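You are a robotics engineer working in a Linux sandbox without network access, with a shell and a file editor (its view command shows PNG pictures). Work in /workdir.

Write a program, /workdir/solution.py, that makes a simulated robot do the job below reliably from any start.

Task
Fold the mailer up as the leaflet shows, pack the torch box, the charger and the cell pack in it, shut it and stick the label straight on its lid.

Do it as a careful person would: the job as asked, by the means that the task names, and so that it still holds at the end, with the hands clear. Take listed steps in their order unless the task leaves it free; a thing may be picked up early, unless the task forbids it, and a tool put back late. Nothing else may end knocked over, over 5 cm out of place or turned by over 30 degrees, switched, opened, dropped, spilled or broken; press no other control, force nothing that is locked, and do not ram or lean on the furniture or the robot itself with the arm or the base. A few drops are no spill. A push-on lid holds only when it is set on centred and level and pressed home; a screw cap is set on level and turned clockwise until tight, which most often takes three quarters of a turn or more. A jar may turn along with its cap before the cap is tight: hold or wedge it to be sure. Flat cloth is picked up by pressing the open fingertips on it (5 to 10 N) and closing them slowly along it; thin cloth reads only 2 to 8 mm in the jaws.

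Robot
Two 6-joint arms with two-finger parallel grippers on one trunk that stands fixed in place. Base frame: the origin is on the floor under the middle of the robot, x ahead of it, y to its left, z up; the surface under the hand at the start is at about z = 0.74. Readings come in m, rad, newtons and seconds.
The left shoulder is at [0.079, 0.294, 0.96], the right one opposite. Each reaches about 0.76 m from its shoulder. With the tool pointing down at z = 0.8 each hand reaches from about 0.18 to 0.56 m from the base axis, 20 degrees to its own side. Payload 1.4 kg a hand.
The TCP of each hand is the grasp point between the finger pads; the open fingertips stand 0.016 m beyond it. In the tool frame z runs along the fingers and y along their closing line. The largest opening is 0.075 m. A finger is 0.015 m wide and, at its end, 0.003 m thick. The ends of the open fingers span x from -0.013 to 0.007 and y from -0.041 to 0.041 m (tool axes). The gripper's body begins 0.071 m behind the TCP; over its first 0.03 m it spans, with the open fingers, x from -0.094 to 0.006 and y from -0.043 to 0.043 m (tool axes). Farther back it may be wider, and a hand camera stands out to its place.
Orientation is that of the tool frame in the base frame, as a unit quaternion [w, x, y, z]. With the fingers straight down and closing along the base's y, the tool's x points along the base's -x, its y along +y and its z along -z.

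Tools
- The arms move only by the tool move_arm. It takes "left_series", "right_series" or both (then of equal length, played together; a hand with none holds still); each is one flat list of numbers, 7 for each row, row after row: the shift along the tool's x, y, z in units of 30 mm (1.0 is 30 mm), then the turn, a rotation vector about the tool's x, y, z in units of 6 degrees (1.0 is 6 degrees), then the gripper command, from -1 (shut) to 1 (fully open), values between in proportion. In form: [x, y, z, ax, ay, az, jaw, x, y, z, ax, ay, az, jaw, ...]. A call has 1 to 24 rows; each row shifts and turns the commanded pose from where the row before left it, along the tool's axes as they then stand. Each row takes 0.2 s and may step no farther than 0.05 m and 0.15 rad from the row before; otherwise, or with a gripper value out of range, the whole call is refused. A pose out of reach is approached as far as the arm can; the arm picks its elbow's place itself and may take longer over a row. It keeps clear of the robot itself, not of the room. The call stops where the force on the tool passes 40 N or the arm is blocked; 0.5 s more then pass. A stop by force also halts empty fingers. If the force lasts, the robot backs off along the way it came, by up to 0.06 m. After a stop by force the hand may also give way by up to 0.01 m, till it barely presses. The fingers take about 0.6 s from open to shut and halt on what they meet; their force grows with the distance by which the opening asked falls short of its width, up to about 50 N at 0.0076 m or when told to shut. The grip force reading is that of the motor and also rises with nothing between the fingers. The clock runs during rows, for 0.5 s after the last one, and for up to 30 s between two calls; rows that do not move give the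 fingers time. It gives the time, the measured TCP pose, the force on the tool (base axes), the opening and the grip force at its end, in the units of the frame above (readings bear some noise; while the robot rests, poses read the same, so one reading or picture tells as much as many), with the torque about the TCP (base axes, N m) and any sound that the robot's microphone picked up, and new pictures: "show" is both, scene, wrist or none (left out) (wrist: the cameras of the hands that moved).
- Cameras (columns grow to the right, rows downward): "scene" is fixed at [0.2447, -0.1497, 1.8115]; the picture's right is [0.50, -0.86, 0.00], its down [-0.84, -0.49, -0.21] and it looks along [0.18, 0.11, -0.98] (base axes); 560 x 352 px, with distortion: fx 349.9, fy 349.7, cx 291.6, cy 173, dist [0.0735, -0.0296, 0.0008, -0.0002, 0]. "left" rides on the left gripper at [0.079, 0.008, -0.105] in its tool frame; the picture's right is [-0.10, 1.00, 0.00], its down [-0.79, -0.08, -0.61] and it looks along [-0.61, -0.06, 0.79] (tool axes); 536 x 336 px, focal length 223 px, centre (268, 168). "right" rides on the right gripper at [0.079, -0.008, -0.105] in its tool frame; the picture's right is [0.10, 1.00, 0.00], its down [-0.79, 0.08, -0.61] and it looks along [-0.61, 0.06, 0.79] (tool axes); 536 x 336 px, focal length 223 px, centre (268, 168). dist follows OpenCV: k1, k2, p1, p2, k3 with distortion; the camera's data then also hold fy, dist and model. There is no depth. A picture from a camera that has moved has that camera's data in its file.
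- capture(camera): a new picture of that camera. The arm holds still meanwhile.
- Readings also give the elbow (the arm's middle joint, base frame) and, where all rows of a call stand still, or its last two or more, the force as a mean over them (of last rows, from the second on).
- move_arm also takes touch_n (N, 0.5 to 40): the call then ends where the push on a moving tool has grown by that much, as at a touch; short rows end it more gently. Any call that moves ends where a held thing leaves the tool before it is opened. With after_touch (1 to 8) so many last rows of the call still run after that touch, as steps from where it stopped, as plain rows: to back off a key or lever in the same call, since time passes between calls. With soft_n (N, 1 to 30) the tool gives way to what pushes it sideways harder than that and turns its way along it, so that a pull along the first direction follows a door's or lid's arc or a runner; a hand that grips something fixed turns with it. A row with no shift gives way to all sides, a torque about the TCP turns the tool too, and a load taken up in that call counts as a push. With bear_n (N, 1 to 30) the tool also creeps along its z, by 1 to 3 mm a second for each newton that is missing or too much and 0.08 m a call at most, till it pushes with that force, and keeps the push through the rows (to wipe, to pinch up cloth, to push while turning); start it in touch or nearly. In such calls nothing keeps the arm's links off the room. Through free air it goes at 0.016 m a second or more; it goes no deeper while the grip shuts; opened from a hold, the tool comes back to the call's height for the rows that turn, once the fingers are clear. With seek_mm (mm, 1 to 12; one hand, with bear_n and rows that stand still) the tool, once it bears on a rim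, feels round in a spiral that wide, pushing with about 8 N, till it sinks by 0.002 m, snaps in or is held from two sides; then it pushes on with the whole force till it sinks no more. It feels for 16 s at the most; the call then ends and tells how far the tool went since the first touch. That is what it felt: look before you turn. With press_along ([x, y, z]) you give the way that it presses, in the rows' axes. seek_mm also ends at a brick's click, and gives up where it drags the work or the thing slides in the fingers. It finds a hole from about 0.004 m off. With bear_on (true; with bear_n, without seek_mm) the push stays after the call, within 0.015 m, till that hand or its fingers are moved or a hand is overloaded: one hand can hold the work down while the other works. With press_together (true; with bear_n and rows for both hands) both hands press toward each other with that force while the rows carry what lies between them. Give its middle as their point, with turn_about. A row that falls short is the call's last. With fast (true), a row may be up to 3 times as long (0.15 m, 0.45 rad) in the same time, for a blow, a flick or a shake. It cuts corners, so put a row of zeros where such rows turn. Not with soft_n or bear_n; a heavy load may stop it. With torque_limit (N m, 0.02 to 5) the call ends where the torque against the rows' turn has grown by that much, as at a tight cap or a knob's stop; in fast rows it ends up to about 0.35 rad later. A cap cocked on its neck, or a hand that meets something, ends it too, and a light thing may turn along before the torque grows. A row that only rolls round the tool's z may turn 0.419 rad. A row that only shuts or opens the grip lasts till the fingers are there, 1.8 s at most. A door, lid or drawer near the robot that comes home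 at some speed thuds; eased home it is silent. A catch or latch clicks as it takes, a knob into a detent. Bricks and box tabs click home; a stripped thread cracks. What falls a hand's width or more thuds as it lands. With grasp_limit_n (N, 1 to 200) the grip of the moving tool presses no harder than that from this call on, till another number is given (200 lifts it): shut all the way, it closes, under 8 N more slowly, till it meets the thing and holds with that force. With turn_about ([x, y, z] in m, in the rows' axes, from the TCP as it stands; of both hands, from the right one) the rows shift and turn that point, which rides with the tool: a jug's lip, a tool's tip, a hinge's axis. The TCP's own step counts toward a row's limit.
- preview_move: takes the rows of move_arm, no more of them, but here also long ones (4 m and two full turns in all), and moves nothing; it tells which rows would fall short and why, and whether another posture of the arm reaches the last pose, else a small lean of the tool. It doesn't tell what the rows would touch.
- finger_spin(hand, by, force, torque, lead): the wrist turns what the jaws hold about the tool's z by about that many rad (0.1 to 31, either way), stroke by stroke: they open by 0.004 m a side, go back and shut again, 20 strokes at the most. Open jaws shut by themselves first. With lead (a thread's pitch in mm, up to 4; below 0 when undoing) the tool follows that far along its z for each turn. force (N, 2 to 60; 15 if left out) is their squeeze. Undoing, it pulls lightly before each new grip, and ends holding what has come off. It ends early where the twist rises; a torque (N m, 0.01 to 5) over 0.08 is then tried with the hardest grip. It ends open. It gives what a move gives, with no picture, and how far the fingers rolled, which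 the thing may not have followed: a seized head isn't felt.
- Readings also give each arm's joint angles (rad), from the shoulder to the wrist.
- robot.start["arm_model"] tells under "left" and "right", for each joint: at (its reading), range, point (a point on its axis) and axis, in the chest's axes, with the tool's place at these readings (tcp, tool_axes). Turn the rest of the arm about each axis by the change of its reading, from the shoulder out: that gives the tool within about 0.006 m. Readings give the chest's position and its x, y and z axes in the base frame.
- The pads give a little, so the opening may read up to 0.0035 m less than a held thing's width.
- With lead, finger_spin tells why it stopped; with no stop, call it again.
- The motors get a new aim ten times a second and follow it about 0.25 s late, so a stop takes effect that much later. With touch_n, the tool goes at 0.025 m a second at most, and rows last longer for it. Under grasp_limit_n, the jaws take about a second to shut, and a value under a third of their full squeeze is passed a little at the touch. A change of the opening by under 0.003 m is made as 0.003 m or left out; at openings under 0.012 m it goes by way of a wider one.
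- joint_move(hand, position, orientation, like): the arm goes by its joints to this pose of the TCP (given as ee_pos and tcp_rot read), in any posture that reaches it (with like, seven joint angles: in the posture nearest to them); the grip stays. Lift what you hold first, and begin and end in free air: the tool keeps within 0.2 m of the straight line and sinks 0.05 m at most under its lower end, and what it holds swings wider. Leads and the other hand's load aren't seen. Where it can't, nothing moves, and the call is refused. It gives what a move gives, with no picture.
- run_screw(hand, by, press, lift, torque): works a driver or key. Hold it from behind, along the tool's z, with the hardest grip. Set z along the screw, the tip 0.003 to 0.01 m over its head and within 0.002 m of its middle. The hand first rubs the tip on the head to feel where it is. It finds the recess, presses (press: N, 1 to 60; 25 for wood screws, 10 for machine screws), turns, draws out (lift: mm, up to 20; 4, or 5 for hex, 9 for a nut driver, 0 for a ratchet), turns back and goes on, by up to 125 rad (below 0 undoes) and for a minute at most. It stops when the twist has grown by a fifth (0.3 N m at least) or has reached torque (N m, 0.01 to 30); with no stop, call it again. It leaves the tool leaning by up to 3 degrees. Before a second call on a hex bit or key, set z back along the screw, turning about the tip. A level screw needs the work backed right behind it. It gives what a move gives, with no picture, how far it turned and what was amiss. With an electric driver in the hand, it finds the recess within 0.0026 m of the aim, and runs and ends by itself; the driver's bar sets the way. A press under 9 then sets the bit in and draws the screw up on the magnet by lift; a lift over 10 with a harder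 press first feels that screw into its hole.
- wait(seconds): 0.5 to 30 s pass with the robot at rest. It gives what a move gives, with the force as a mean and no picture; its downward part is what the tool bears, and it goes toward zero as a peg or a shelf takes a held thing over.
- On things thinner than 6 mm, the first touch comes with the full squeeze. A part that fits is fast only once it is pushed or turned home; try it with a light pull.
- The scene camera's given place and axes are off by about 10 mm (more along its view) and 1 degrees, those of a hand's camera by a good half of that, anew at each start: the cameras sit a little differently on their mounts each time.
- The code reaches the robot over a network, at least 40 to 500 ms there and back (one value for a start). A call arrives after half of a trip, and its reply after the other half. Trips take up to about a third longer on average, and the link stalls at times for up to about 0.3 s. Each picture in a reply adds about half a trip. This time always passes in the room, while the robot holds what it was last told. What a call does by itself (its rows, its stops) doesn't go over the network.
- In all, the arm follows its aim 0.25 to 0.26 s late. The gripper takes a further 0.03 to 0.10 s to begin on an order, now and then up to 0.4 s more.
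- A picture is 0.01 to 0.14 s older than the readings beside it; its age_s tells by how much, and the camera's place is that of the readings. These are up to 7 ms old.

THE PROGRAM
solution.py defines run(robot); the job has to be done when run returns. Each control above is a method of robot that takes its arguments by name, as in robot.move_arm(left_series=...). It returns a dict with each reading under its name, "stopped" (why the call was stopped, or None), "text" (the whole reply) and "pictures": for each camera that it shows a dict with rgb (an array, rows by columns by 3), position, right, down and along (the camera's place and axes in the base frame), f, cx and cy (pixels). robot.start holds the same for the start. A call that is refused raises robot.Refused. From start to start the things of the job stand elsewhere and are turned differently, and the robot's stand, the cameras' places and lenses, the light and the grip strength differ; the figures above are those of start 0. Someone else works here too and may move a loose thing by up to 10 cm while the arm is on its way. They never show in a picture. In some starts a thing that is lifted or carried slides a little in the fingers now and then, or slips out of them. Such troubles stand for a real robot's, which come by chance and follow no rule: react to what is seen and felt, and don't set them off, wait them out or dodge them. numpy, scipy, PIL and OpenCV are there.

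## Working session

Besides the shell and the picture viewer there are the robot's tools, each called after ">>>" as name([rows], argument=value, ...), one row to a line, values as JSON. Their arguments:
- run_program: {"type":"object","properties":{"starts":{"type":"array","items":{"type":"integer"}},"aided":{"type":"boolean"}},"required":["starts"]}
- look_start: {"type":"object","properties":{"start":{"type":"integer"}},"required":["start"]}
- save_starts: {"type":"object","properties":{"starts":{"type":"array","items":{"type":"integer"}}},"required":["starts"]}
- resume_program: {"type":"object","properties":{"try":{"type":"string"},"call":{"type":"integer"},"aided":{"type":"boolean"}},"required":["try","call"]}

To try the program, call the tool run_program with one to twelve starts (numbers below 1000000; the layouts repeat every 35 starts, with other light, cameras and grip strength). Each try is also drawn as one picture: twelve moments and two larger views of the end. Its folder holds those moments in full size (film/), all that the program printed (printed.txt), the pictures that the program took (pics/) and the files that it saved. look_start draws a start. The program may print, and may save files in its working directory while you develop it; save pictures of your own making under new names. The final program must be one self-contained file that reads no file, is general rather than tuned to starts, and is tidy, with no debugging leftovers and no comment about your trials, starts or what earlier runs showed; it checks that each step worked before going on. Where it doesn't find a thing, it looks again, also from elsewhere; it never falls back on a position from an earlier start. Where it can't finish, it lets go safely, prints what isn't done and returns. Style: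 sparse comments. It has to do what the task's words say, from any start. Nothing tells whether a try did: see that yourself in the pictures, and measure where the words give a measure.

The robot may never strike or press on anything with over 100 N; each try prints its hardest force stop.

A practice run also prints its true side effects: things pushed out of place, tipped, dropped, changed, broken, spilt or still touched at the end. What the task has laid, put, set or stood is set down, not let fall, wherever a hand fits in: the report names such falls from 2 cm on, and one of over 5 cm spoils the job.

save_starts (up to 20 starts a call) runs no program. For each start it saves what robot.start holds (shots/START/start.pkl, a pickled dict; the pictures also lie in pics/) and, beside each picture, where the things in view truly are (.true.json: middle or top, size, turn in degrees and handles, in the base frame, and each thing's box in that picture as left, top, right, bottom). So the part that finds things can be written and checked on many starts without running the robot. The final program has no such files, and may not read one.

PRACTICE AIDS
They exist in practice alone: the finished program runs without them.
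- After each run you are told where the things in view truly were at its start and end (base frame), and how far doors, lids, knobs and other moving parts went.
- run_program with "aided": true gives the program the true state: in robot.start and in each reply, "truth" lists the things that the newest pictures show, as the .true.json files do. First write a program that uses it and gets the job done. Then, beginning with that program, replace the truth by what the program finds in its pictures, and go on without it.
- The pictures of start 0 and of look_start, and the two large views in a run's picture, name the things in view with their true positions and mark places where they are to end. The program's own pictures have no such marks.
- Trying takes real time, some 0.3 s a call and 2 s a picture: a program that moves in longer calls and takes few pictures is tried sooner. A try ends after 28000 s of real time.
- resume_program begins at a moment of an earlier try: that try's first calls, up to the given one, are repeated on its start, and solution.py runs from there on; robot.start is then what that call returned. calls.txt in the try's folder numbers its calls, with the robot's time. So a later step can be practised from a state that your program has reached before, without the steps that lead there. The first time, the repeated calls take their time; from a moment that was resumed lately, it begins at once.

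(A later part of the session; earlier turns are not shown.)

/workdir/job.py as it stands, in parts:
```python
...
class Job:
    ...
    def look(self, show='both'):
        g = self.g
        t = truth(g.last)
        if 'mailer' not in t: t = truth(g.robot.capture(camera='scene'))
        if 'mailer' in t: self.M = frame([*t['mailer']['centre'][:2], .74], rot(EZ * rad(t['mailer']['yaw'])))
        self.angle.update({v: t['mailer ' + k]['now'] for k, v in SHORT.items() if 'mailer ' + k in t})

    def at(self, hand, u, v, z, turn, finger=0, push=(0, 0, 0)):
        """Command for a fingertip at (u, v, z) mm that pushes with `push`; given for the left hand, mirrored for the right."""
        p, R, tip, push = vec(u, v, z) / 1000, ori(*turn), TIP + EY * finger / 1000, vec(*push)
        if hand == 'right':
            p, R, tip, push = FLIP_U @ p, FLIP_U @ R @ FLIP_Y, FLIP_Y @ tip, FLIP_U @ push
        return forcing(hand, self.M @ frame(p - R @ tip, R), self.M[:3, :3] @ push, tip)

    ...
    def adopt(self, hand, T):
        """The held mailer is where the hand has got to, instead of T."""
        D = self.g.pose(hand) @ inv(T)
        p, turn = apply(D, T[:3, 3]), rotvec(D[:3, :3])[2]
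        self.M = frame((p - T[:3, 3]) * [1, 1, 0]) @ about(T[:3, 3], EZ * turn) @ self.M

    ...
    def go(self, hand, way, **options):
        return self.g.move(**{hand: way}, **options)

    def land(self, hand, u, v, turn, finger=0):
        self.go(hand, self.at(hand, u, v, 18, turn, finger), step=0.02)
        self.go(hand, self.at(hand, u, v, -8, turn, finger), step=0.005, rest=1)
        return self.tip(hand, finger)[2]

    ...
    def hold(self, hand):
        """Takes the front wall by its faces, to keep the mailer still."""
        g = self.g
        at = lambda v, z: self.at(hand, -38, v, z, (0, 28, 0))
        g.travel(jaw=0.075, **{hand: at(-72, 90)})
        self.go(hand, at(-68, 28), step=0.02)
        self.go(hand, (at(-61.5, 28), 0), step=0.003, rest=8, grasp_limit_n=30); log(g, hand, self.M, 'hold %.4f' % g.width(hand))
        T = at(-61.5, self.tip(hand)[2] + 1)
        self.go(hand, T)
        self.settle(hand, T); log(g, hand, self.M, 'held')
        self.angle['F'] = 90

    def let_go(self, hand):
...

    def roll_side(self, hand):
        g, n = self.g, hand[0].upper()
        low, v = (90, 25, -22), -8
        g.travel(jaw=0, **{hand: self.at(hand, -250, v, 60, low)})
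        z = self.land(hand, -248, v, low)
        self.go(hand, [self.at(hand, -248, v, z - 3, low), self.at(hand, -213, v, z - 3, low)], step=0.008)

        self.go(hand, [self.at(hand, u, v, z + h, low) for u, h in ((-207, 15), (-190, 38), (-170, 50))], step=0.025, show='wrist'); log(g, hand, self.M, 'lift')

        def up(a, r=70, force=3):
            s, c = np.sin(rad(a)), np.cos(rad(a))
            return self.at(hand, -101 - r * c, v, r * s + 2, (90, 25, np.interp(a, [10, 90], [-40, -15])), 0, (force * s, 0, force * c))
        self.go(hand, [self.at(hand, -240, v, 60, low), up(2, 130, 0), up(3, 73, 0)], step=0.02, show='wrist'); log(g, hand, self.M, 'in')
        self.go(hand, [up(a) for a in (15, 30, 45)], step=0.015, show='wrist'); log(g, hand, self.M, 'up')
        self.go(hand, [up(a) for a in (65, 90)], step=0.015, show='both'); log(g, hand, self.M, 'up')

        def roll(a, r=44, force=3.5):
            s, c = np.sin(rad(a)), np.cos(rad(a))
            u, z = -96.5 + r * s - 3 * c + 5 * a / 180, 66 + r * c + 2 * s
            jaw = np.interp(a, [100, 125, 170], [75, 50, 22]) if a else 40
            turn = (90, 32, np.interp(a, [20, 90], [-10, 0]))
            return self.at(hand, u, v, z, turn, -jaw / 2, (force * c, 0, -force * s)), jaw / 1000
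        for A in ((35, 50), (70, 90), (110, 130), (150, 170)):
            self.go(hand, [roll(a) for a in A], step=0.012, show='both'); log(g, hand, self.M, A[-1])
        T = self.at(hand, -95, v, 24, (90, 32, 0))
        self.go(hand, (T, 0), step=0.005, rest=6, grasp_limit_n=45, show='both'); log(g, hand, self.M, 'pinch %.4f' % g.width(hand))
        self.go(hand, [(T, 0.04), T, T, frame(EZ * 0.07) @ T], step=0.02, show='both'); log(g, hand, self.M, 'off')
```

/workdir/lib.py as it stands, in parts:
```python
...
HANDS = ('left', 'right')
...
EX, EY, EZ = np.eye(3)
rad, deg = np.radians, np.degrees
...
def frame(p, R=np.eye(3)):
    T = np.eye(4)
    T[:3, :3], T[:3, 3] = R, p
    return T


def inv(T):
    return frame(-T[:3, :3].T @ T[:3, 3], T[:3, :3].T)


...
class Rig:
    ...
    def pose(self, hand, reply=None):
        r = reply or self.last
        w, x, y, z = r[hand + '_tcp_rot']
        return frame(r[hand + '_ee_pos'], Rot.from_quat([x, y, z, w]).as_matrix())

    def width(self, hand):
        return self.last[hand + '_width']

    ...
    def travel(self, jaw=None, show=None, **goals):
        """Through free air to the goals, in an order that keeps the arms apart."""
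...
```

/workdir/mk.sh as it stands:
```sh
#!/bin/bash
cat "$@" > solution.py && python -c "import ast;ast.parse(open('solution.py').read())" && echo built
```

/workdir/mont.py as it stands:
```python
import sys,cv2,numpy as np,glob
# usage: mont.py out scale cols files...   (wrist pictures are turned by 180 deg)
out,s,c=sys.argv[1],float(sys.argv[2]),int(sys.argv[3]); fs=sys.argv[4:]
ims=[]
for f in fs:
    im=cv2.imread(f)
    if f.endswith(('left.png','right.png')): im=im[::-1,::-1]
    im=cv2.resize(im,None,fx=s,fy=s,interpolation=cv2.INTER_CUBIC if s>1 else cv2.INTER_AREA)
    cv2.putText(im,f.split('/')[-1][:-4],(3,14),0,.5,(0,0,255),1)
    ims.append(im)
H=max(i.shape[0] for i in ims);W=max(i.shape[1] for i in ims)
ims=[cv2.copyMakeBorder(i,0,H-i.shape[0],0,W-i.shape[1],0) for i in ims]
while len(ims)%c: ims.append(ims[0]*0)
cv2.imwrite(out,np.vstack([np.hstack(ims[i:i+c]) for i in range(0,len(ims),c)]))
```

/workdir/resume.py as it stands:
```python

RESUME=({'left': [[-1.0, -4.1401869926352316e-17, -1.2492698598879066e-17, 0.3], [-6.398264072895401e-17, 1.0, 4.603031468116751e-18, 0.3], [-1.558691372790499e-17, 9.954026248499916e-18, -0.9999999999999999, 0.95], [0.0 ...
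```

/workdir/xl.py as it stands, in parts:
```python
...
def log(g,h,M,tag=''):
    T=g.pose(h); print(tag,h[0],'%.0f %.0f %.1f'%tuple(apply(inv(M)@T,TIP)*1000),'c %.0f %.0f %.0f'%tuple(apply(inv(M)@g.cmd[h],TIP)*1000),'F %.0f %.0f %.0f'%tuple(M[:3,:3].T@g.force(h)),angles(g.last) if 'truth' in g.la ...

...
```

>>> resume_program(try="048_start1", call=94, aided=true)

```text
start 1: the program ran to its end; ended at 281 s after 14 calls; force stops 0; side effects: sp mailer front is still touched; sp mailer right front ear is still touched; sp mailer left inner is still touched; picture: runs/050_start1/film.png
truly, at the start (base frame, m): mailer middle [0.411, 0.055, 0.741], turned -83.0 degrees; torch box middle [0.312, 0.351, 0.753], turned 141.0 degrees; mailer inside top [0.415, 0.055, 0.743], turned -83.0 degrees; charger middle [0.607, 0.314, 0.751], turned 164.0 degrees; cell pack middle [0.317, -0.252, 0.752], turned -79.0 degrees; label middle [0.479, -0.366, 0.815], turned -77.0 degrees; mailer right front ear middle [0.334, -0.078, 0.741], turned to -0.0 degrees (shut 90.0, open 0.0); mailer right wall top middle [0.43, -0.109, 0.741], turned to 0.0 degrees (shut 90.0, open 0.0); mailer right inner wall middle [0.434, -0.143, 0.741], turned to 0.0 degrees (shut 90.0, open 0.0); mailer right outer wall middle [0.426, -0.075, 0.741], turned to 0.0 degrees (shut 90.0, open 0.0); mailer left front ear middle [0.306, 0.166, 0.741], turned to -0.0 degrees (shut 90.0, open 0.0); mailer front wall middle [0.319, 0.044, 0.741], turned to 0.0 degrees (shut 90.0, open 0.0); mailer left outer wall middle [0.396, 0.184, 0.741], turned to 0.0 degrees (shut 90.0, open 0.0); mailer left wall top middle [0.392, 0.218, 0.741], turned to 0.0 degrees (shut 90.0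, open 0.0); mailer left inner wall middle [0.388, 0.252, 0.741], turned to 0.0 degrees (shut 90.0, open 0.0); mailer right back ear middle [0.517, -0.056, 0.741], turned to 0.0 degrees (shut 90.0, open 0.0)
truly, at the end (base frame, m): mailer middle [0.396, 0.024, 0.742], turned -93.0 degrees; mailer inside top [0.4, 0.024, 0.743], turned -93.0 degrees; charger middle [0.607, 0.314, 0.751], turned 164.0 degrees; cell pack middle [0.316, -0.254, 0.752], turned -82.0 degrees; label middle [0.482, -0.361, 0.815], turned -80.0 degrees; mailer left inner wall middle [0.401, 0.118, 0.818], turned to 56.1 degrees (shut 90.0, open 0.0); mailer right front ear middle [0.354, -0.08, 0.771], turned to 65.0 degrees (shut 90.0, open 0.0); mailer left wall top middle [0.403, 0.147, 0.803], turned to 34.8 degrees (shut 90.0, open 0.0); mailer front wall middle [0.336, 0.028, 0.773], turned to 92.2 degrees (shut 90.0, open 0.0); mailer left front ear middle [0.368, 0.119, 0.771], turned to 93.9 degrees (shut 90.0, open 0.0); mailer left outer wall middle [0.402, 0.135, 0.77], turned to 65.8 degrees (shut 90.0, open 0.0); mailer right outer wall middle [0.388, -0.106, 0.742], turned to 0.0 degrees (shut 90.0, open 0.0); mailer left back ear middle [0.451, 0.116, 0.781], turned to 90.4 degrees (shut 90.0, open 0.0); mailer right wall top middle [0.386, -0.14, 0.742], turned to 0.1 degrees (shut 90.0, open 0.0); mailer right back ear middle [0.44, -0.077, 0.781], turned to 82.8 degrees (shut 90.0, open 0.0); mailer left lid wing middle [0.505, 0.128, 0.858], turned to 12.1 degrees (shut 90.0, open 0.0)
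truly, parts that move: mailer right front ear turns from 90 (shut) to 0 (open) degrees: -0 at the start, -0 to 70.1 on the way, 65 at the end; mailer right wall top turns from 90 (shut) to 0 (open) degrees: 0 at the start, 0 to 0.1 on the way, 0.1 at the end; mailer right inner wall turns from 90 (shut) to 0 (open) degrees: 0 at the start, 0 to 0 on the way, -0 at the end; mailer right outer wall turns from 90 (shut) to 0 (open) degrees: 0 at the start, 0 to 0.3 on the way, 0 at the end; mailer left front ear turns from 90 (shut) to 0 (open) degrees: -0 at the start, -0 to 141.3 on the way, 93.9 at the end; mailer front wall turns from 90 (shut) to 0 (open) degrees: 0 at the start, 0 to 92.3 on the way, 92.2 at the end; mailer left outer wall turns from 90 (shut) to 0 (open) degrees: 0 at the start, 0 to 91.6 on the way, 65.8 at the end; mailer left wall top turns from 90 (shut) to 0 (open) degrees: 0 at the start, 0 to 59.5 on the way, 34.8 at the end
lift l -195 9 52.0 c -170 -8 50 F -6 -0 2 Li=30 Lt=20 F=92 eLF=85 eRF=65 eLB=90 eRB=83 |391 22 742 y-93 t0
in l -205 12 2.1 c -174 -8 6 F -10 1 -2 Li=6 Lt=2 F=92 B=60 eLF=85 eRF=70 eRB=83 |397 12 741 y-95 t0
up l -149 8 61.6 c -139 -3 62 F -3 1 -2 Li=36 Lt=24 Lo=18 F=92 eLF=86 eRF=70 eLB=90 eRB=83 |397 10 742 y-95 t0
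up l -90 4 83.4 c -85 -6 78 F -2 0 1 Li=38 Lt=53 Lo=46 F=92 eLF=88 eRF=70 eLB=90 eRB=83 |397 10 742 y-95 t0
50 l -94 -7 94.2 c -95 -17 86 F -2 -1 2 Li=33 Lt=49 Lo=68 F=92 eLF=89 eRF=70 eLB=90 eRB=83 wL=12 |393 14 742 y-94 t0
90 l -75 -7 76.6 c -97 -22 56 F 1 -2 8 Li=38 Lt=60 Lo=78 F=92 eLF=89 eRF=70 eLB=109 eRB=83 wL=12 |393 14 742 y-94 t0
130 l -57 -3 65.5 c -102 -23 27 F 0 -9 21 Li=64 Lt=36 Lo=91 F=92 B=67 eLF=115 eRF=70 eLB=133 eRB=83 |398 19 741 y-94 t0
170 l -59 8 65.5 c -116 -18 16 F -0 -12 24 Li=79 Lt=22 Lo=91 F=92 eLF=125 eRF=70 eLB=131 eRB=83 |406 17 741 y-96 t0
pinch 0.0405 l -60 9 66.3 c -95 -8 24 F -3 -10 23 Li=89 Lt=12 Lo=92 F=91 eLF=141 eRF=70 eLB=131 eRB=83 wL=12 |407 17 741 y-96 t0
off l -90 -9 93.8 c -95 -8 94 F 0 -1 -1 Li=56 Lt=35 Lo=66 F=92 eLF=94 eRF=65 eLB=91 eRB=83 wL=12 |396 24 742 y-93 t0
```

```bash
cd /workdir; P=runs/050_start1/pics; ls $P | grep png | tail -20 | tr '\n' ' ';  python mont.py v/m.png 0.9 3 $(ls $P/*_left.png | tail -11 | head -9)
```

```text
133_right.png 133_scene.png 138_left.png 139_left.png 141_left.png 142_left.png 142_scene.png 143_left.png 143_scene.png 144_left.png 144_scene.png 145_left.png 145_scene.png 146_left.png 146_scene.png 147_left.png 147_scene.png 148_left.png 148_scene.png 
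```

View /workdir/v/m.png

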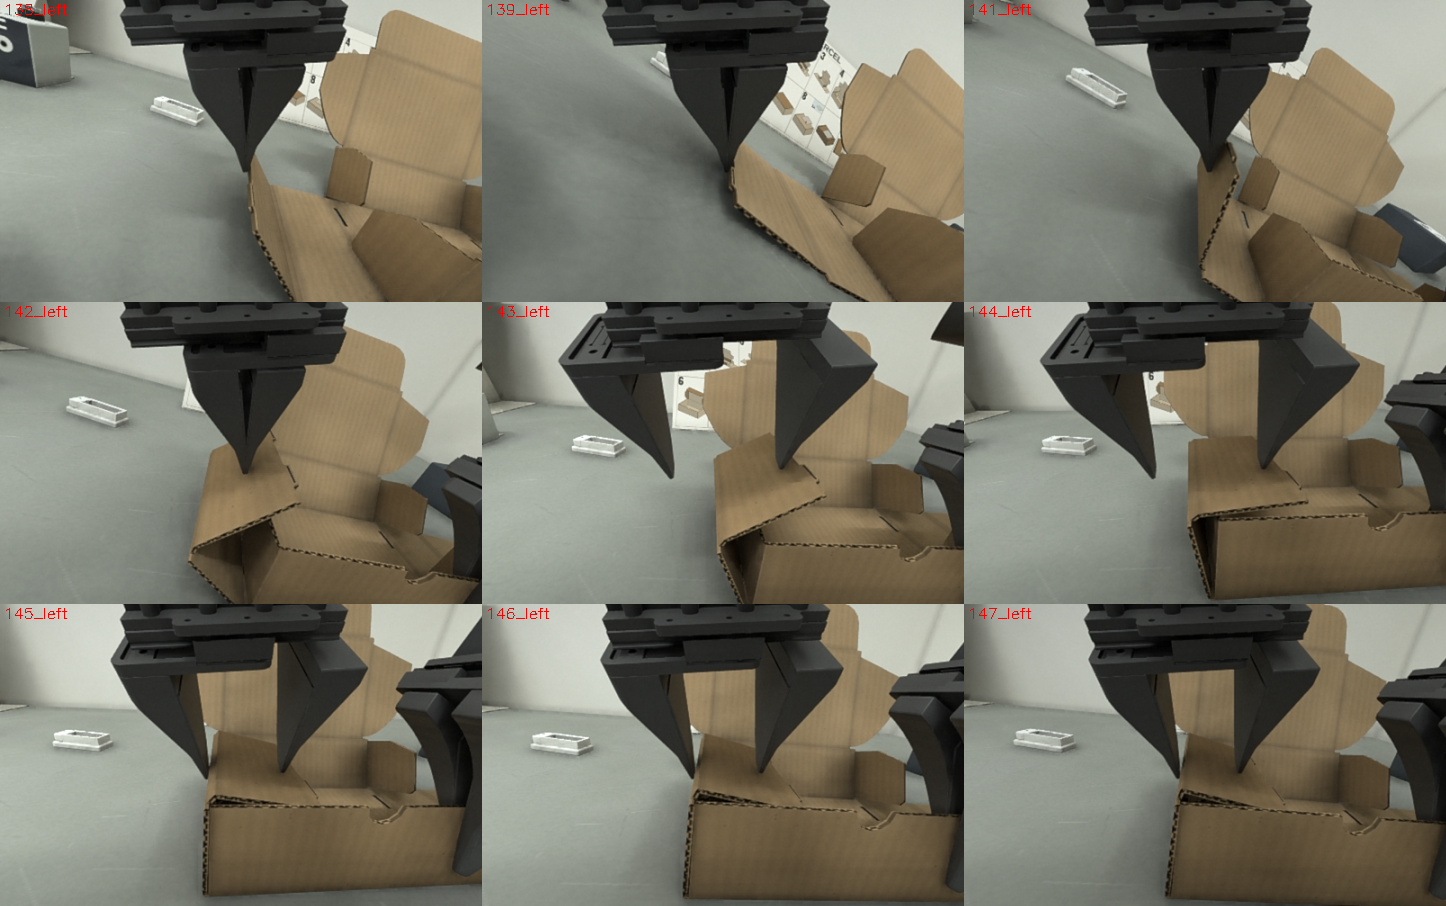

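```bash
cd /workdir
python - <<'E'
s=open('job.py').read()
a=s.index("    def roll_side(self, hand):")
s=s[:a]+'''    def follow(self):
        hand, T = self.grip
        self.adopt(hand, self.M @ T)

    def roll_side(self, hand):
        g, n = self.g, hand[0].upper()
        low, v = (90, 25, -22), -8
        g.travel(jaw=0, **{hand: self.at(hand, -250, v, 60, low)})
        z = self.land(hand, -248, v, low)
        self.go(hand, [self.at(hand, -248, v, z - 3, low), self.at(hand, -213, v, z - 3, low)], step=0.008)
        self.go(hand, [self.at(hand, u, v, z + h, low) for u, h in ((-207, 15), (-185, 35), (-160, 52), (-135, 58))], step=0.025, show='wrist'); log(g, hand, self.M, 'lift')

        def up(a, r=70, force=3):
            s, c = np.sin(rad(a)), np.cos(rad(a))
            return self.at(hand, -101 - r * c, v, r * s + 2, (90, 25, np.interp(a, [10, 90], [-40, -62])), 0, (force * s, 0, force * c))
        self.go(hand, [self.at(hand, -210, v, 80, low), self.at(hand, -265, v, 50, low)], step=0.03, show='wrist'); log(g, hand, self.M, 'out')
        self.follow()
        self.go(hand, [up(2, 160, 0), up(3, 73, 0)], step=0.02, show='wrist'); log(g, hand, self.M, 'in')
        self.go(hand, [up(a) for a in (15, 30, 45)], step=0.015, show='wrist'); log(g, hand, self.M, 'up')
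        self.follow()
        self.go(hand, [up(65, 60), up(90, 50, 4)], step=0.015, show='both'); log(g, hand, self.M, 'up')

        def roll(lean, jaw, z, force=4):
            return self.at(hand, -100, v, z, (90, 25 + 7 * (1 - lean / 65), -lean), jaw / 2, (force, 0, -3 * (lean < 60))), jaw / 1000
        self.follow()
        for A in ([(65, 35, 45), (65, 70, 40)], [(45, 62, 40)], [(25, 55, 40)], [(10, 48, 35), (0, 36, 28, 2)]):
            self.go(hand, [roll(*a) for a in A], step=0.012, show='both'); log(g, hand, self.M, A[-1][0])
        self.follow()
        T = self.at(hand, -95, v, 22, (90, 32, 0))
        self.go(hand, (T, 0), step=0.005, rest=6, grasp_limit_n=45, show='both'); log(g, hand, self.M, 'pinch %.4f' % g.width(hand))
        self.go(hand, [(T, 0.04), T, T, frame(EZ * 0.07) @ T], step=0.02, show='both'); log(g, hand, self.M, 'off')
'''
s=s.replace("        self.angle['F'] = 90\n","        self.angle['F'], self.grip = 90, (hand, inv(self.M) @ g.pose(hand))\n")
open('job.py','w').write(s)
E
cat > m2.py <<'E'

def run(robot):
    j=Job(robot); g=j.g; L,R=HANDS
    j.look(); j.angle.update(B=65,F=90,eLF=90,eLB=90,eRF=90,eRB=90,lid=9); j.grip=(R,inv(j.M)@g.pose(R))
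    j.roll_side(L)
E
./mk.sh lib.py card.py xl.py job.py m2.py resume.py; CARD=1 ANG="dict(B=60,lid=9)" python dry.py .39 .03 -92 2>&1 | cut -c1-250
```

```text
built
calls 15
```

>>> resume_program(try="048_start1", call=94, aided=true)

```text
start 1: the program ran to its end; ended at 279 s after 15 calls; force stops 0; side effects: sp mailer front is still touched; sp mailer left inner is still touched; picture: runs/051_start1/film.png
truly, at the start (base frame, m): mailer middle [0.411, 0.055, 0.741], turned -83.0 degrees; torch box middle [0.312, 0.351, 0.753], turned 141.0 degrees; mailer inside top [0.415, 0.055, 0.743], turned -83.0 degrees; charger middle [0.607, 0.314, 0.751], turned 164.0 degrees; cell pack middle [0.317, -0.252, 0.752], turned -79.0 degrees; label middle [0.479, -0.366, 0.815], turned -77.0 degrees; mailer right front ear middle [0.334, -0.078, 0.741], turned to -0.0 degrees (shut 90.0, open 0.0); mailer right wall top middle [0.43, -0.109, 0.741], turned to 0.0 degrees (shut 90.0, open 0.0); mailer right inner wall middle [0.434, -0.143, 0.741], turned to 0.0 degrees (shut 90.0, open 0.0); mailer right outer wall middle [0.426, -0.075, 0.741], turned to 0.0 degrees (shut 90.0, open 0.0); mailer left front ear middle [0.306, 0.166, 0.741], turned to -0.0 degrees (shut 90.0, open 0.0); mailer front wall middle [0.319, 0.044, 0.741], turned to 0.0 degrees (shut 90.0, open 0.0); mailer left outer wall middle [0.396, 0.184, 0.741], turned to 0.0 degrees (shut 90.0, open 0.0); mailer left wall top middle [0.392, 0.218, 0.741], turned to 0.0 degrees (shut 90.0, open 0.0); mailer left inner wall middle [0.388, 0.252, 0.741], turned to 0.0 degrees (shut 90.0, open 0.0); mailer right back ear middle [0.517, -0.056, 0.741], turned to 0.0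 degrees (shut 90.0, open 0.0)
truly, at the end (base frame, m): mailer middle [0.393, 0.02, 0.742], turned -93.0 degrees; torch box middle [0.312, 0.351, 0.753], turned 141.0 degrees; mailer inside top [0.397, 0.02, 0.743], turned -93.0 degrees; charger middle [0.607, 0.314, 0.751], turned 164.0 degrees; cell pack middle [0.316, -0.254, 0.752], turned -82.0 degrees; label middle [0.482, -0.361, 0.815], turned -80.0 degrees; mailer left inner wall middle [0.397, 0.107, 0.82], turned to 59.6 degrees (shut 90.0, open 0.0); mailer right front ear middle [0.353, -0.082, 0.771], turned to 70.0 degrees (shut 90.0, open 0.0); mailer left wall top middle [0.399, 0.137, 0.805], turned to 26.6 degrees (shut 90.0, open 0.0); mailer left outer wall middle [0.398, 0.128, 0.772], turned to 72.5 degrees (shut 90.0, open 0.0); mailer front wall middle [0.332, 0.023, 0.773], turned to 92.2 degrees (shut 90.0, open 0.0); mailer left front ear middle [0.365, 0.117, 0.771], turned to 90.2 degrees (shut 90.0, open 0.0); mailer left back ear middle [0.45, 0.113, 0.781], turned to 88.7 degrees (shut 90.0, open 0.0); mailer right outer wall middle [0.386, -0.11, 0.742], turned to 0.0 degrees (shut 90.0, open 0.0); mailer right wall top middle [0.384, -0.145, 0.742], turned to 0.1 degrees (shut 90.0, open 0.0); mailer right back ear middle [0.439, -0.081, 0.781], turned to 82.8 degrees (shut 90.0, open 0.0)
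truly, parts that move: mailer right front ear turns from 90 (shut) to 0 (open) degrees: -0 at the start, -0 to 70 on the way, 70 at the end; mailer right wall top turns from 90 (shut) to 0 (open) degrees: 0 at the start, 0 to 0.1 on the way, 0.1 at the end; mailer right inner wall turns from 90 (shut) to 0 (open) degrees: 0 at the start, 0 to 0 on the way, -0 at the end; mailer right outer wall turns from 90 (shut) to 0 (open) degrees: 0 at the start, 0 to 0.3 on the way, 0 at the end; mailer left front ear turns from 90 (shut) to 0 (open) degrees: -0 at the start, -0 to 90.2 on the way, 90.2 at the end; mailer front wall turns from 90 (shut) to 0 (open) degrees: 0 at the start, 0 to 92.3 on the way, 92.2 at the end; mailer left outer wall turns from 90 (shut) to 0 (open) degrees: 0 at the start, -0.2 to 90.5 on the way, 72.5 at the end; mailer left wall top turns from 90 (shut) to 0 (open) degrees: 0 at the start, 0 to 33.9 on the way, 26.6 at the end
lift l -146 6 58.5 c -135 -8 58 F -3 -1 1 Li=76 Lt=18 Lo=4 F=92 eLF=85 eRF=70 eLB=90 eRB=83 wL=12 |393 18 742 y-94 t0
out l -263 -8 50.9 c -265 -8 50 F 1 -1 0 Li=37 Lt=5 F=92 B=60 eLF=85 eRF=70 eRB=83 |393 19 742 y-94 t0
in l -174 -3 6.8 c -174 -8 6 F -3 2 -3 Li=53 Lt=10 F=92 eLF=85 eRF=70 eLB=90 eRB=83 |393 19 742 y-94 t0
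up l -147 0 60.2 c -141 -8 62 F -3 2 -1 Li=48 Lt=10 Lo=39 F=92 eLF=88 eRF=70 eLB=90 eRB=83 wL=12 |392 19 742 y-94 t0
up l -89 0 77.5 c -92 -15 56 F -2 2 7 Li=50 Lt=11 Lo=85 F=92 eLF=89 eRF=70 eLB=90 eRB=83 wL=12 |392 19 742 y-94 t0
65 l -76 -1 106.5 c -76 -16 77 F -6 1 6 Li=39 Lt=10 Lo=90 F=92 eLF=90 eRF=70 eLB=91 eRB=83 wL=12 |393 19 742 y-93 t0
45 l -67 21 99.8 c -70 -22 58 F -7 0 9 Li=39 Lt=14 Lo=90 F=92 eLF=90 eRF=70 eLB=92 eRB=83 wL=12 |393 19 742 y-93 t0
25 l -58 23 92.6 c -61 -19 51 F -8 -4 16 Li=45 Lt=34 Lo=90 F=92 eLF=90 eRF=70 eLB=95 wL=12 |393 19 742 y-93 t0
0 l -59 26 80.7 c -73 -15 23 F -3 -8 23 Li=53 Lt=33 Lo=90 F=92 B=60 eLF=90 eRF=70 eLB=95 wL=12 |393 17 742 y-94 t0
pinch 0.0000 l -77 31 78.6 c -95 -8 22 F -3 -9 24 Li=58 Lt=34 Lo=90 F=92 eLF=90 eRF=70 eLB=95 wL=12 |396 16 742 y-95 t0
off l -92 1 95.1 c -95 -8 92 F 1 -0 0 Li=60 Lt=27 Lo=72 F=92 eLF=90 eRF=70 eLB=89 eRB=83 wL=12 |393 20 742 y-93 t0
```

```bash
cd /workdir; P=runs/051_start1/pics; python mont.py v/m.png 0.9 3 $(ls $P/*_left.png | tail -8 | head -6)
```

```text
(no output)
```

View /workdir/v/m.png

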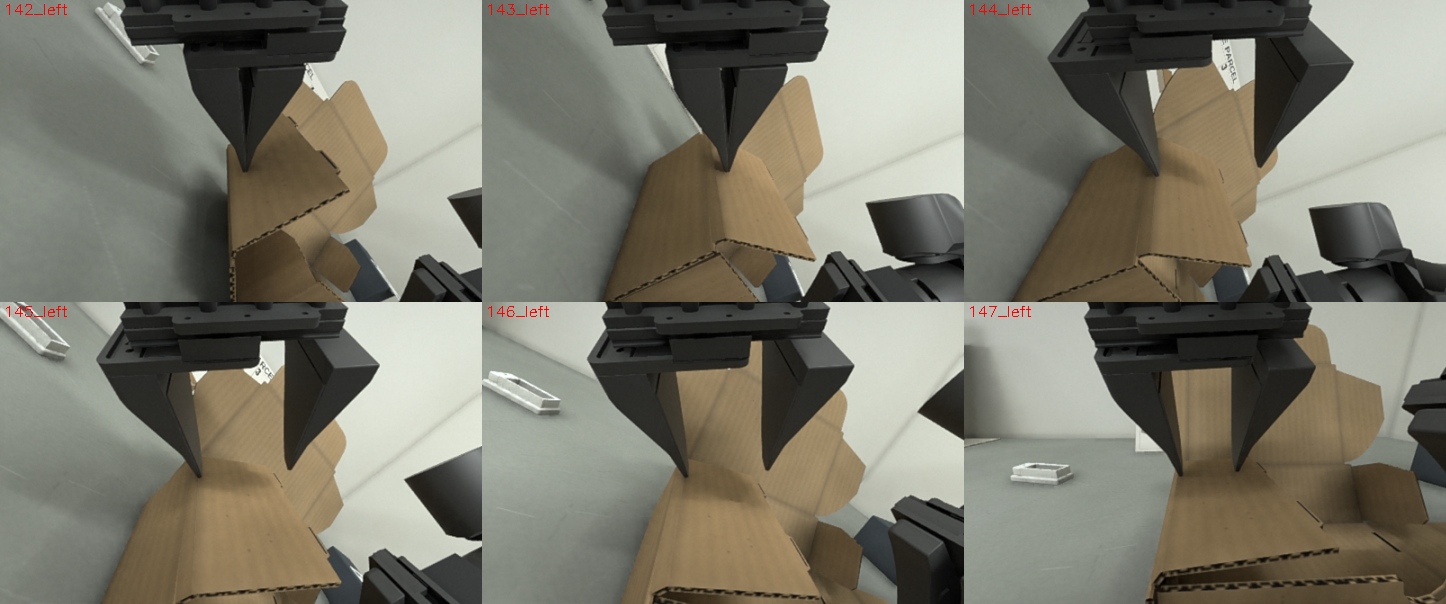

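```bash
cd /workdir; python - <<'E'
s=open('job.py').read()
s=s.replace("self.go(hand, [up(65, 60), up(90, 50, 4)], step=0.015, show='both'); log(g, hand, self.M, 'up')","self.go(hand, [up(65, 74), up(90, 74)], step=0.015, show='both'); log(g, hand, self.M, 'up')")
s=s.replace("""        def roll(lean, jaw, z, force=4):
            return self.at(hand, -100, v, z,""","""        def roll(lean, jaw, z, force=4, u=-100):
            return self.at(hand, u, v, z,""")
s=s.replace("""        self.follow()
        for A in ([(65, 35, 45), (65, 70, 40)],""","""        self.go(hand, [up(45, 105, 0), roll(62, 70, 36, 0, -190)], step=0.03, rest=1, show='wrist'); log(g, hand, self.M, 'back')
        self.follow()
        for A in ([(62, 70, 36, 0, -135), (62, 70, 38)],""")
open('job.py','w').write(s)
E
./mk.sh lib.py card.py xl.py job.py m2.py resume.py; CARD=1 ANG="dict(B=60,lid=9)" python dry.py .39 .03 -92 2>&1 | cut -c1-250
```

```text
built
calls 16
```

>>> resume_program(try="048_start1", call=94, aided=true)

```text
start 1: the program ran to its end; ended at 288 s after 16 calls; force stops 0; side effects: sp mailer front is still touched; sp mailer left inner is still touched; picture: runs/052_start1/film.png
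truly, at the start (base frame, m): mailer middle [0.411, 0.055, 0.741], turned -83.0 degrees; torch box middle [0.312, 0.351, 0.753], turned 141.0 degrees; mailer inside top [0.415, 0.055, 0.743], turned -83.0 degrees; charger middle [0.607, 0.314, 0.751], turned 164.0 degrees; cell pack middle [0.317, -0.252, 0.752], turned -79.0 degrees; label middle [0.479, -0.366, 0.815], turned -77.0 degrees; mailer right front ear middle [0.334, -0.078, 0.741], turned to -0.0 degrees (shut 90.0, open 0.0); mailer right wall top middle [0.43, -0.109, 0.741], turned to 0.0 degrees (shut 90.0, open 0.0); mailer right inner wall middle [0.434, -0.143, 0.741], turned to 0.0 degrees (shut 90.0, open 0.0); mailer right outer wall middle [0.426, -0.075, 0.741], turned to 0.0 degrees (shut 90.0, open 0.0); mailer left front ear middle [0.306, 0.166, 0.741], turned to -0.0 degrees (shut 90.0, open 0.0); mailer front wall middle [0.319, 0.044, 0.741], turned to 0.0 degrees (shut 90.0, open 0.0); mailer left outer wall middle [0.396, 0.184, 0.741], turned to 0.0 degrees (shut 90.0, open 0.0); mailer left wall top middle [0.392, 0.218, 0.741], turned to 0.0 degrees (shut 90.0, open 0.0); mailer left inner wall middle [0.388, 0.252, 0.741], turned to 0.0 degrees (shut 90.0, open 0.0); mailer right back ear middle [0.517, -0.056, 0.741], turned to 0.0 degrees (shut 90.0, open 0.0)
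truly, at the end (base frame, m): mailer middle [0.396, 0.019, 0.742], turned -94.0 degrees; torch box middle [0.312, 0.351, 0.753], turned 141.0 degrees; mailer inside top [0.4, 0.018, 0.743], turned -94.0 degrees; charger middle [0.607, 0.314, 0.751], turned 164.0 degrees; cell pack middle [0.316, -0.254, 0.752], turned -82.0 degrees; label middle [0.482, -0.361, 0.815], turned -80.0 degrees; mailer left inner wall middle [0.402, 0.103, 0.819], turned to 77.2 degrees (shut 90.0, open 0.0); mailer right front ear middle [0.354, -0.083, 0.771], turned to 70.0 degrees (shut 90.0, open 0.0); mailer left wall top middle [0.404, 0.132, 0.806], turned to 9.2 degrees (shut 90.0, open 0.0); mailer left outer wall middle [0.403, 0.124, 0.772], turned to 76.2 degrees (shut 90.0, open 0.0); mailer left front ear middle [0.37, 0.115, 0.771], turned to 90.9 degrees (shut 90.0, open 0.0); mailer front wall middle [0.336, 0.023, 0.773], turned to 92.2 degrees (shut 90.0, open 0.0); mailer right outer wall middle [0.387, -0.111, 0.742], turned to 0.1 degrees (shut 90.0, open 0.0); mailer left back ear middle [0.454, 0.111, 0.781], turned to 87.8 degrees (shut 90.0, open 0.0); mailer right wall top middle [0.385, -0.146, 0.742], turned to 0.1 degrees (shut 90.0, open 0.0); mailer right back ear middle [0.44, -0.083, 0.781], turned to 82.8 degrees (shut 90.0, open 0.0)
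truly, parts that move: mailer right front ear turns from 90 (shut) to 0 (open) degrees: -0 at the start, -0 to 70 on the way, 70 at the end; mailer right wall top turns from 90 (shut) to 0 (open) degrees: 0 at the start, 0 to 0.1 on the way, 0.1 at the end; mailer right inner wall turns from 90 (shut) to 0 (open) degrees: 0 at the start, 0 to 0 on the way, -0 at the end; mailer right outer wall turns from 90 (shut) to 0 (open) degrees: 0 at the start, 0 to 0.3 on the way, 0.1 at the end; mailer left front ear turns from 90 (shut) to 0 (open) degrees: -0 at the start, -0 to 90.9 on the way, 90.9 at the end; mailer front wall turns from 90 (shut) to 0 (open) degrees: 0 at the start, 0 to 92.3 on the way, 92.2 at the end; mailer left outer wall turns from 90 (shut) to 0 (open) degrees: 0 at the start, -0.1 to 90.4 on the way, 76.2 at the end; mailer left wall top turns from 90 (shut) to 0 (open) degrees: 0 at the start, 0 to 18.7 on the way, 9.2 at the end
lift l -147 5 58.1 c -135 -8 58 F -2 1 1 Li=76 Lt=19 Lo=4 F=92 eLF=85 eRF=70 eLB=90 eRB=83 wL=12 |392 19 742 y-94 t0
out l -263 -8 51.0 c -265 -8 50 F 1 -3 1 Li=37 Lt=5 F=92 B=60 eLF=85 eRF=70 eRB=83 |392 19 742 y-94 t0
in l -173 -4 6.1 c -174 -8 6 F -2 1 0 Li=52 Lt=10 F=92 eLF=85 eRF=70 eLB=90 eRB=83 |392 20 742 y-93 t0
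up l -148 1 60.7 c -141 -8 62 F -2 1 -1 Li=51 Lt=11 Lo=37 F=92 eLF=88 eRF=70 eLB=90 eRB=83 wL=12 |392 20 742 y-94 t1
up l -94 -3 86.2 c -94 -13 79 F -2 1 2 Li=58 Lt=13 Lo=70 F=92 eLF=89 eRF=70 eLB=90 eRB=83 wL=12 |392 20 742 y-93 t1
back l -171 -5 68.6 c -174 -8 67 F -0 -1 1 Li=39 Lt=7 Lo=40 F=92 eLF=89 eRF=70 eLB=90 eRB=83 |392 20 742 y-93 t1
62 l -78 -7 76.1 c -74 -16 75 F -3 1 -0 Li=38 Lt=6 Lo=89 F=92 eLF=90 eRF=70 eLB=90 eRB=83 wL=12 |392 20 742 y-93 t1
45 l -72 -11 62.3 c -70 -22 58 F -2 0 1 Li=62 Lt=13 Lo=90 F=92 eLF=90 eRF=70 eLB=92 eRB=83 wL=12 |391 20 742 y-93 t0
25 l -67 -10 55.7 c -61 -19 51 F -5 -3 3 Li=90 Lt=11 Lo=90 F=92 B=60 eLF=90 eRF=70 eLB=91 eRB=83 wL=12 |392 20 742 y-93 t0
0 l -61 -5 58.0 c -73 -15 23 F -9 -11 21 Li=103 Lt=7 Lo=90 F=92 B=61 eLF=90 eRF=70 eLB=90 eRB=83 |396 15 741 y-94 t0
pinch 0.0473 l -68 -1 58.3 c -95 -8 22 F -2 -10 22 Li=105 Lt=6 Lo=90 F=92 B=62 eLF=90 eRF=70 eLB=90 eRB=83 |401 13 741 y-96 t0
off l -89 -7 92.8 c -95 -8 92 F 0 -0 -1 Li=77 Lt=9 Lo=77 F=92 eLF=91 eRF=70 eLB=88 eRB=83 wL=12 |396 19 742 y-94 t0
```

```bash
cd /workdir; P=runs/052_start1/pics; python mont.py v/m.png 0.9 3 $(ls $P/*_left.png | tail -6)
```

```text
(no output)
```

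View /workdir/v/m.png

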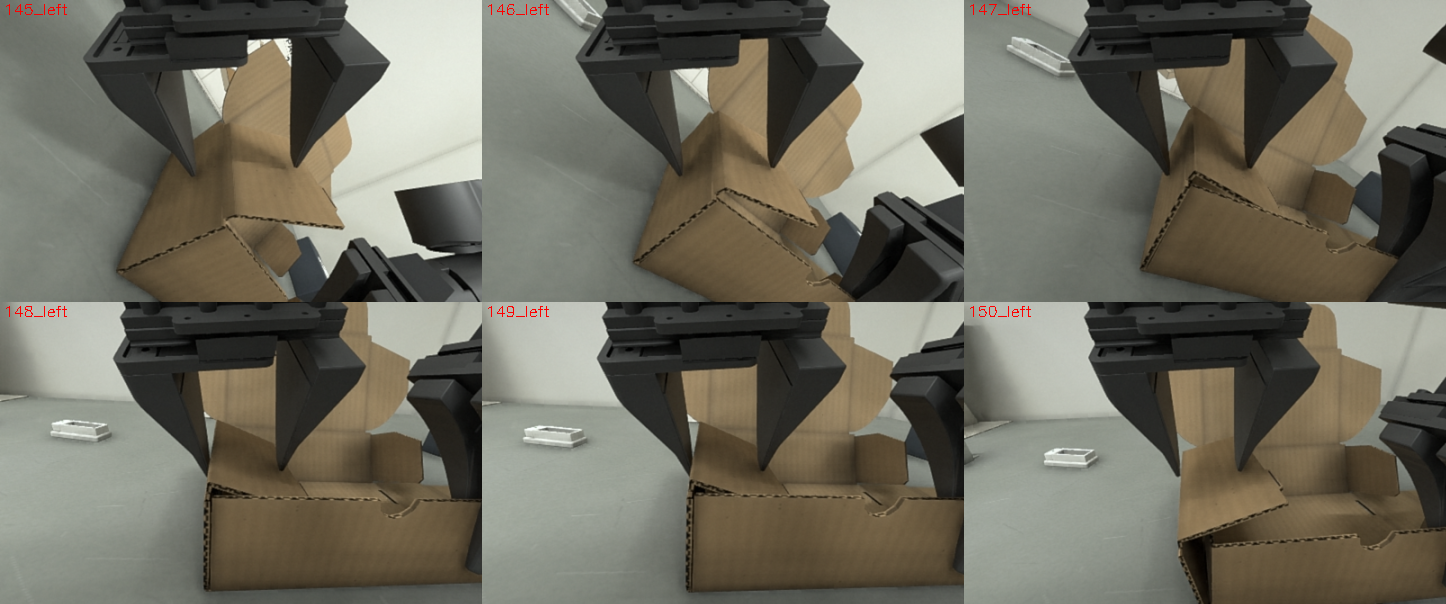

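```bash
cd /workdir
sed -i 's/    j.roll_side(L)/    j.nudge_back(L); j.roll_side(L)/' m2.py; ./mk.sh lib.py card.py xl.py job.py m2.py resume.py; python dry.py .39 .03 -92 2>&1 | cut -c1-250
```

```text
built
calls 19
```

>>> resume_program(try="048_start1", call=94, aided=true)

```text
start 1: the program ran to its end; ended at 292 s after 19 calls; force stops 0; side effects: sp mailer front is still touched; sp mailer left inner is still touched; picture: runs/053_start1/film.png
truly, at the start (base frame, m): mailer middle [0.411, 0.055, 0.741], turned -83.0 degrees; torch box middle [0.312, 0.351, 0.753], turned 141.0 degrees; mailer inside top [0.415, 0.055, 0.743], turned -83.0 degrees; charger middle [0.607, 0.314, 0.751], turned 164.0 degrees; cell pack middle [0.317, -0.252, 0.752], turned -79.0 degrees; label middle [0.479, -0.366, 0.815], turned -77.0 degrees; mailer right front ear middle [0.334, -0.078, 0.741], turned to -0.0 degrees (shut 90.0, open 0.0); mailer right wall top middle [0.43, -0.109, 0.741], turned to 0.0 degrees (shut 90.0, open 0.0); mailer right inner wall middle [0.434, -0.143, 0.741], turned to 0.0 degrees (shut 90.0, open 0.0); mailer right outer wall middle [0.426, -0.075, 0.741], turned to 0.0 degrees (shut 90.0, open 0.0); mailer left front ear middle [0.306, 0.166, 0.741], turned to -0.0 degrees (shut 90.0, open 0.0); mailer front wall middle [0.319, 0.044, 0.741], turned to 0.0 degrees (shut 90.0, open 0.0); mailer left outer wall middle [0.396, 0.184, 0.741], turned to 0.0 degrees (shut 90.0, open 0.0); mailer left wall top middle [0.392, 0.218, 0.741], turned to 0.0 degrees (shut 90.0, open 0.0); mailer left inner wall middle [0.388, 0.252, 0.741], turned to 0.0 degrees (shut 90.0, open 0.0); mailer right back ear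 middle [0.517, -0.056, 0.741], turned to 0.0 degrees (shut 90.0, open 0.0)
truly, at the end (base frame, m): mailer middle [0.396, 0.019, 0.742], turned -94.0 degrees; torch box middle [0.312, 0.351, 0.753], turned 141.0 degrees; mailer inside top [0.4, 0.019, 0.743], turned -94.0 degrees; charger middle [0.607, 0.314, 0.751], turned 164.0 degrees; cell pack middle [0.316, -0.254, 0.752], turned -82.0 degrees; label middle [0.482, -0.361, 0.815], turned -80.0 degrees; mailer left inner wall middle [0.402, 0.101, 0.819], turned to 78.3 degrees (shut 90.0, open 0.0); mailer left wall top middle [0.404, 0.13, 0.807], turned to 6.8 degrees (shut 90.0, open 0.0); mailer right front ear middle [0.355, -0.082, 0.771], turned to 70.0 degrees (shut 90.0, open 0.0); mailer left outer wall middle [0.404, 0.124, 0.773], turned to 78.4 degrees (shut 90.0, open 0.0); mailer left front ear middle [0.37, 0.117, 0.771], turned to 89.5 degrees (shut 90.0, open 0.0); mailer front wall middle [0.336, 0.024, 0.773], turned to 92.2 degrees (shut 90.0, open 0.0); mailer right outer wall middle [0.387, -0.11, 0.742], turned to 0.0 degrees (shut 90.0, open 0.0); mailer left back ear middle [0.452, 0.112, 0.78], turned to 87.9 degrees (shut 90.0, open 0.0); mailer right back ear middle [0.439, -0.082, 0.78], turned to 82.8 degrees (shut 90.0, open 0.0); mailer right wall top middle [0.385, -0.145, 0.742], turned to 0.1 degrees (shut 90.0, open 0.0)
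truly, parts that move: mailer right front ear turns from 90 (shut) to 0 (open) degrees: -0 at the start, -0 to 70 on the way, 70 at the end; mailer right wall top turns from 90 (shut) to 0 (open) degrees: 0 at the start, 0 to 0.1 on the way, 0.1 at the end; mailer right inner wall turns from 90 (shut) to 0 (open) degrees: 0 at the start, 0 to 0 on the way, -0 at the end; mailer right outer wall turns from 90 (shut) to 0 (open) degrees: 0 at the start, 0 to 0.3 on the way, 0 at the end; mailer left front ear turns from 90 (shut) to 0 (open) degrees: -0 at the start, -0 to 104.2 on the way, 89.5 at the end; mailer front wall turns from 90 (shut) to 0 (open) degrees: 0 at the start, 0 to 92.3 on the way, 92.2 at the end; mailer left outer wall turns from 90 (shut) to 0 (open) degrees: 0 at the start, -0.1 to 90.8 on the way, 78.4 at the end; mailer left wall top turns from 90 (shut) to 0 (open) degrees: 0 at the start, 0 to 13.3 on the way, 6.8 at the end
nudge l -66 61 113.1 c -65 52 113 F -1 7 -3 F=92 B=90 lid=10 tuck=-7 eRF=50 eLB=90 eRB=83 wL=16 |387 33 743 y-91 t1
nudged l -199 64 110.6 c -200 60 110 F -1 0 -1 F=92 eRF=50 eLB=90 eRB=83 wL=14 |387 33 743 y-91 t1
lift l -140 9 67.2 c -135 -8 58 F -1 1 1 Li=89 Lt=13 F=92 eLF=85 eRF=67 eLB=90 eRB=83 |391 20 742 y-93 t0
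out l -262 -7 50.4 c -265 -8 50 F 1 -2 0 Li=41 Lt=2 F=92 B=65 eLF=85 eRF=68 eRB=83 |391 20 742 y-93 t0
in l -173 -5 6.3 c -174 -8 6 F -1 1 -1 Li=57 Lt=6 F=92 eLF=85 eRF=69 eLB=90 eRB=83 |391 20 742 y-93 t0
up l -147 1 59.5 c -142 -8 62 F -2 0 -1 Li=61 Lt=8 Lo=36 F=92 eLF=88 eRF=70 eLB=90 eRB=83 wL=14 |392 21 742 y-93 t0
up l -96 -2 84.7 c -95 -13 79 F -2 -0 2 Li=68 Lt=9 Lo=67 F=92 eLF=89 eRF=70 eLB=90 eRB=83 wL=14 |391 21 742 y-93 t0
back l -171 -4 68.9 c -174 -8 67 F 0 -1 0 Li=45 Lt=4 Lo=38 F=92 eLF=89 eRF=70 eLB=90 eRB=83 wL=14 |391 21 742 y-93 t0
62 l -78 -7 75.4 c -74 -15 75 F -2 1 -1 Li=42 Lt=4 Lo=89 F=92 eLF=90 eRF=70 eLB=90 eRB=83 wL=14 |391 21 742 y-93 t0
45 l -72 -12 61.9 c -70 -22 58 F -2 1 -1 Li=68 Lt=9 Lo=90 F=92 eLF=90 eRF=70 eLB=91 eRB=83 wL=14 |391 21 742 y-93 t0
25 l -67 -10 54.5 c -61 -19 51 F -3 1 -1 Li=91 Lt=13 Lo=90 F=92 B=65 eLF=90 eRF=70 eLB=92 eRB=83 wL=14 |391 20 742 y-93 t0
0 l -62 -4 57.4 c -73 -15 23 F -8 -9 19 Li=104 Lt=8 Lo=91 F=92 B=65 eLF=104 eRF=70 eLB=91 eRB=83 |396 15 741 y-94 t0
pinch 0.0440 l -69 1 57.7 c -95 -8 22 F -4 -11 23 Li=106 Lt=6 Lo=90 F=92 B=66 eLF=90 eRF=70 eLB=90 eRB=83 |402 13 741 y-96 t0
off l -90 -5 92.5 c -95 -8 92 F 0 1 -1 Li=78 Lt=7 Lo=78 F=92 eLF=90 eRF=70 eLB=88 eRB=83 wL=14 |396 19 742 y-94 t0
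```

```bash
cd /workdir; tail -8 runs/053_start1/calls.txt; cat crop.py | head -3; P=runs/053_start1/pics; ls $P/*_left.png | tail -4; python - <<'E'
import cv2,glob
fs=sorted(glob.glob('runs/053_start1/pics/*_left.png'))[-4:-1]
ims=[cv2.resize(cv2.imread(f)[::-1,::-1][100:280,190:400],None,fx=2.5,fy=2.5,interpolation=cv2.INTER_CUBIC) for f in fs]
import numpy as np
cv2.imwrite('v/m.png',np.hstack(ims))
E
```

```text
106 273.8 s move_arm
107 276.2 s move_arm
108 279.0 s move_arm
109 281.3 s move_arm
110 283.1 s move_arm
111 285.5 s move_arm
112 288.9 s move_arm
113 291.5 s move_arm
import sys,cv2,numpy as np
# usage: crop.py out scale cols x0 y0 x1 y1 files...  (coords in the 180deg-turned wrist picture)
out,s,c=sys.argv[1],float(sys.argv[2]),int(sys.argv[3]); x0,y0,x1,y1=map(int,sys.argv[4:8]); ims=[]
runs/053_start1/pics/150_left.png
runs/053_start1/pics/151_left.png
runs/053_start1/pics/152_left.png
runs/053_start1/pics/153_left.png
```

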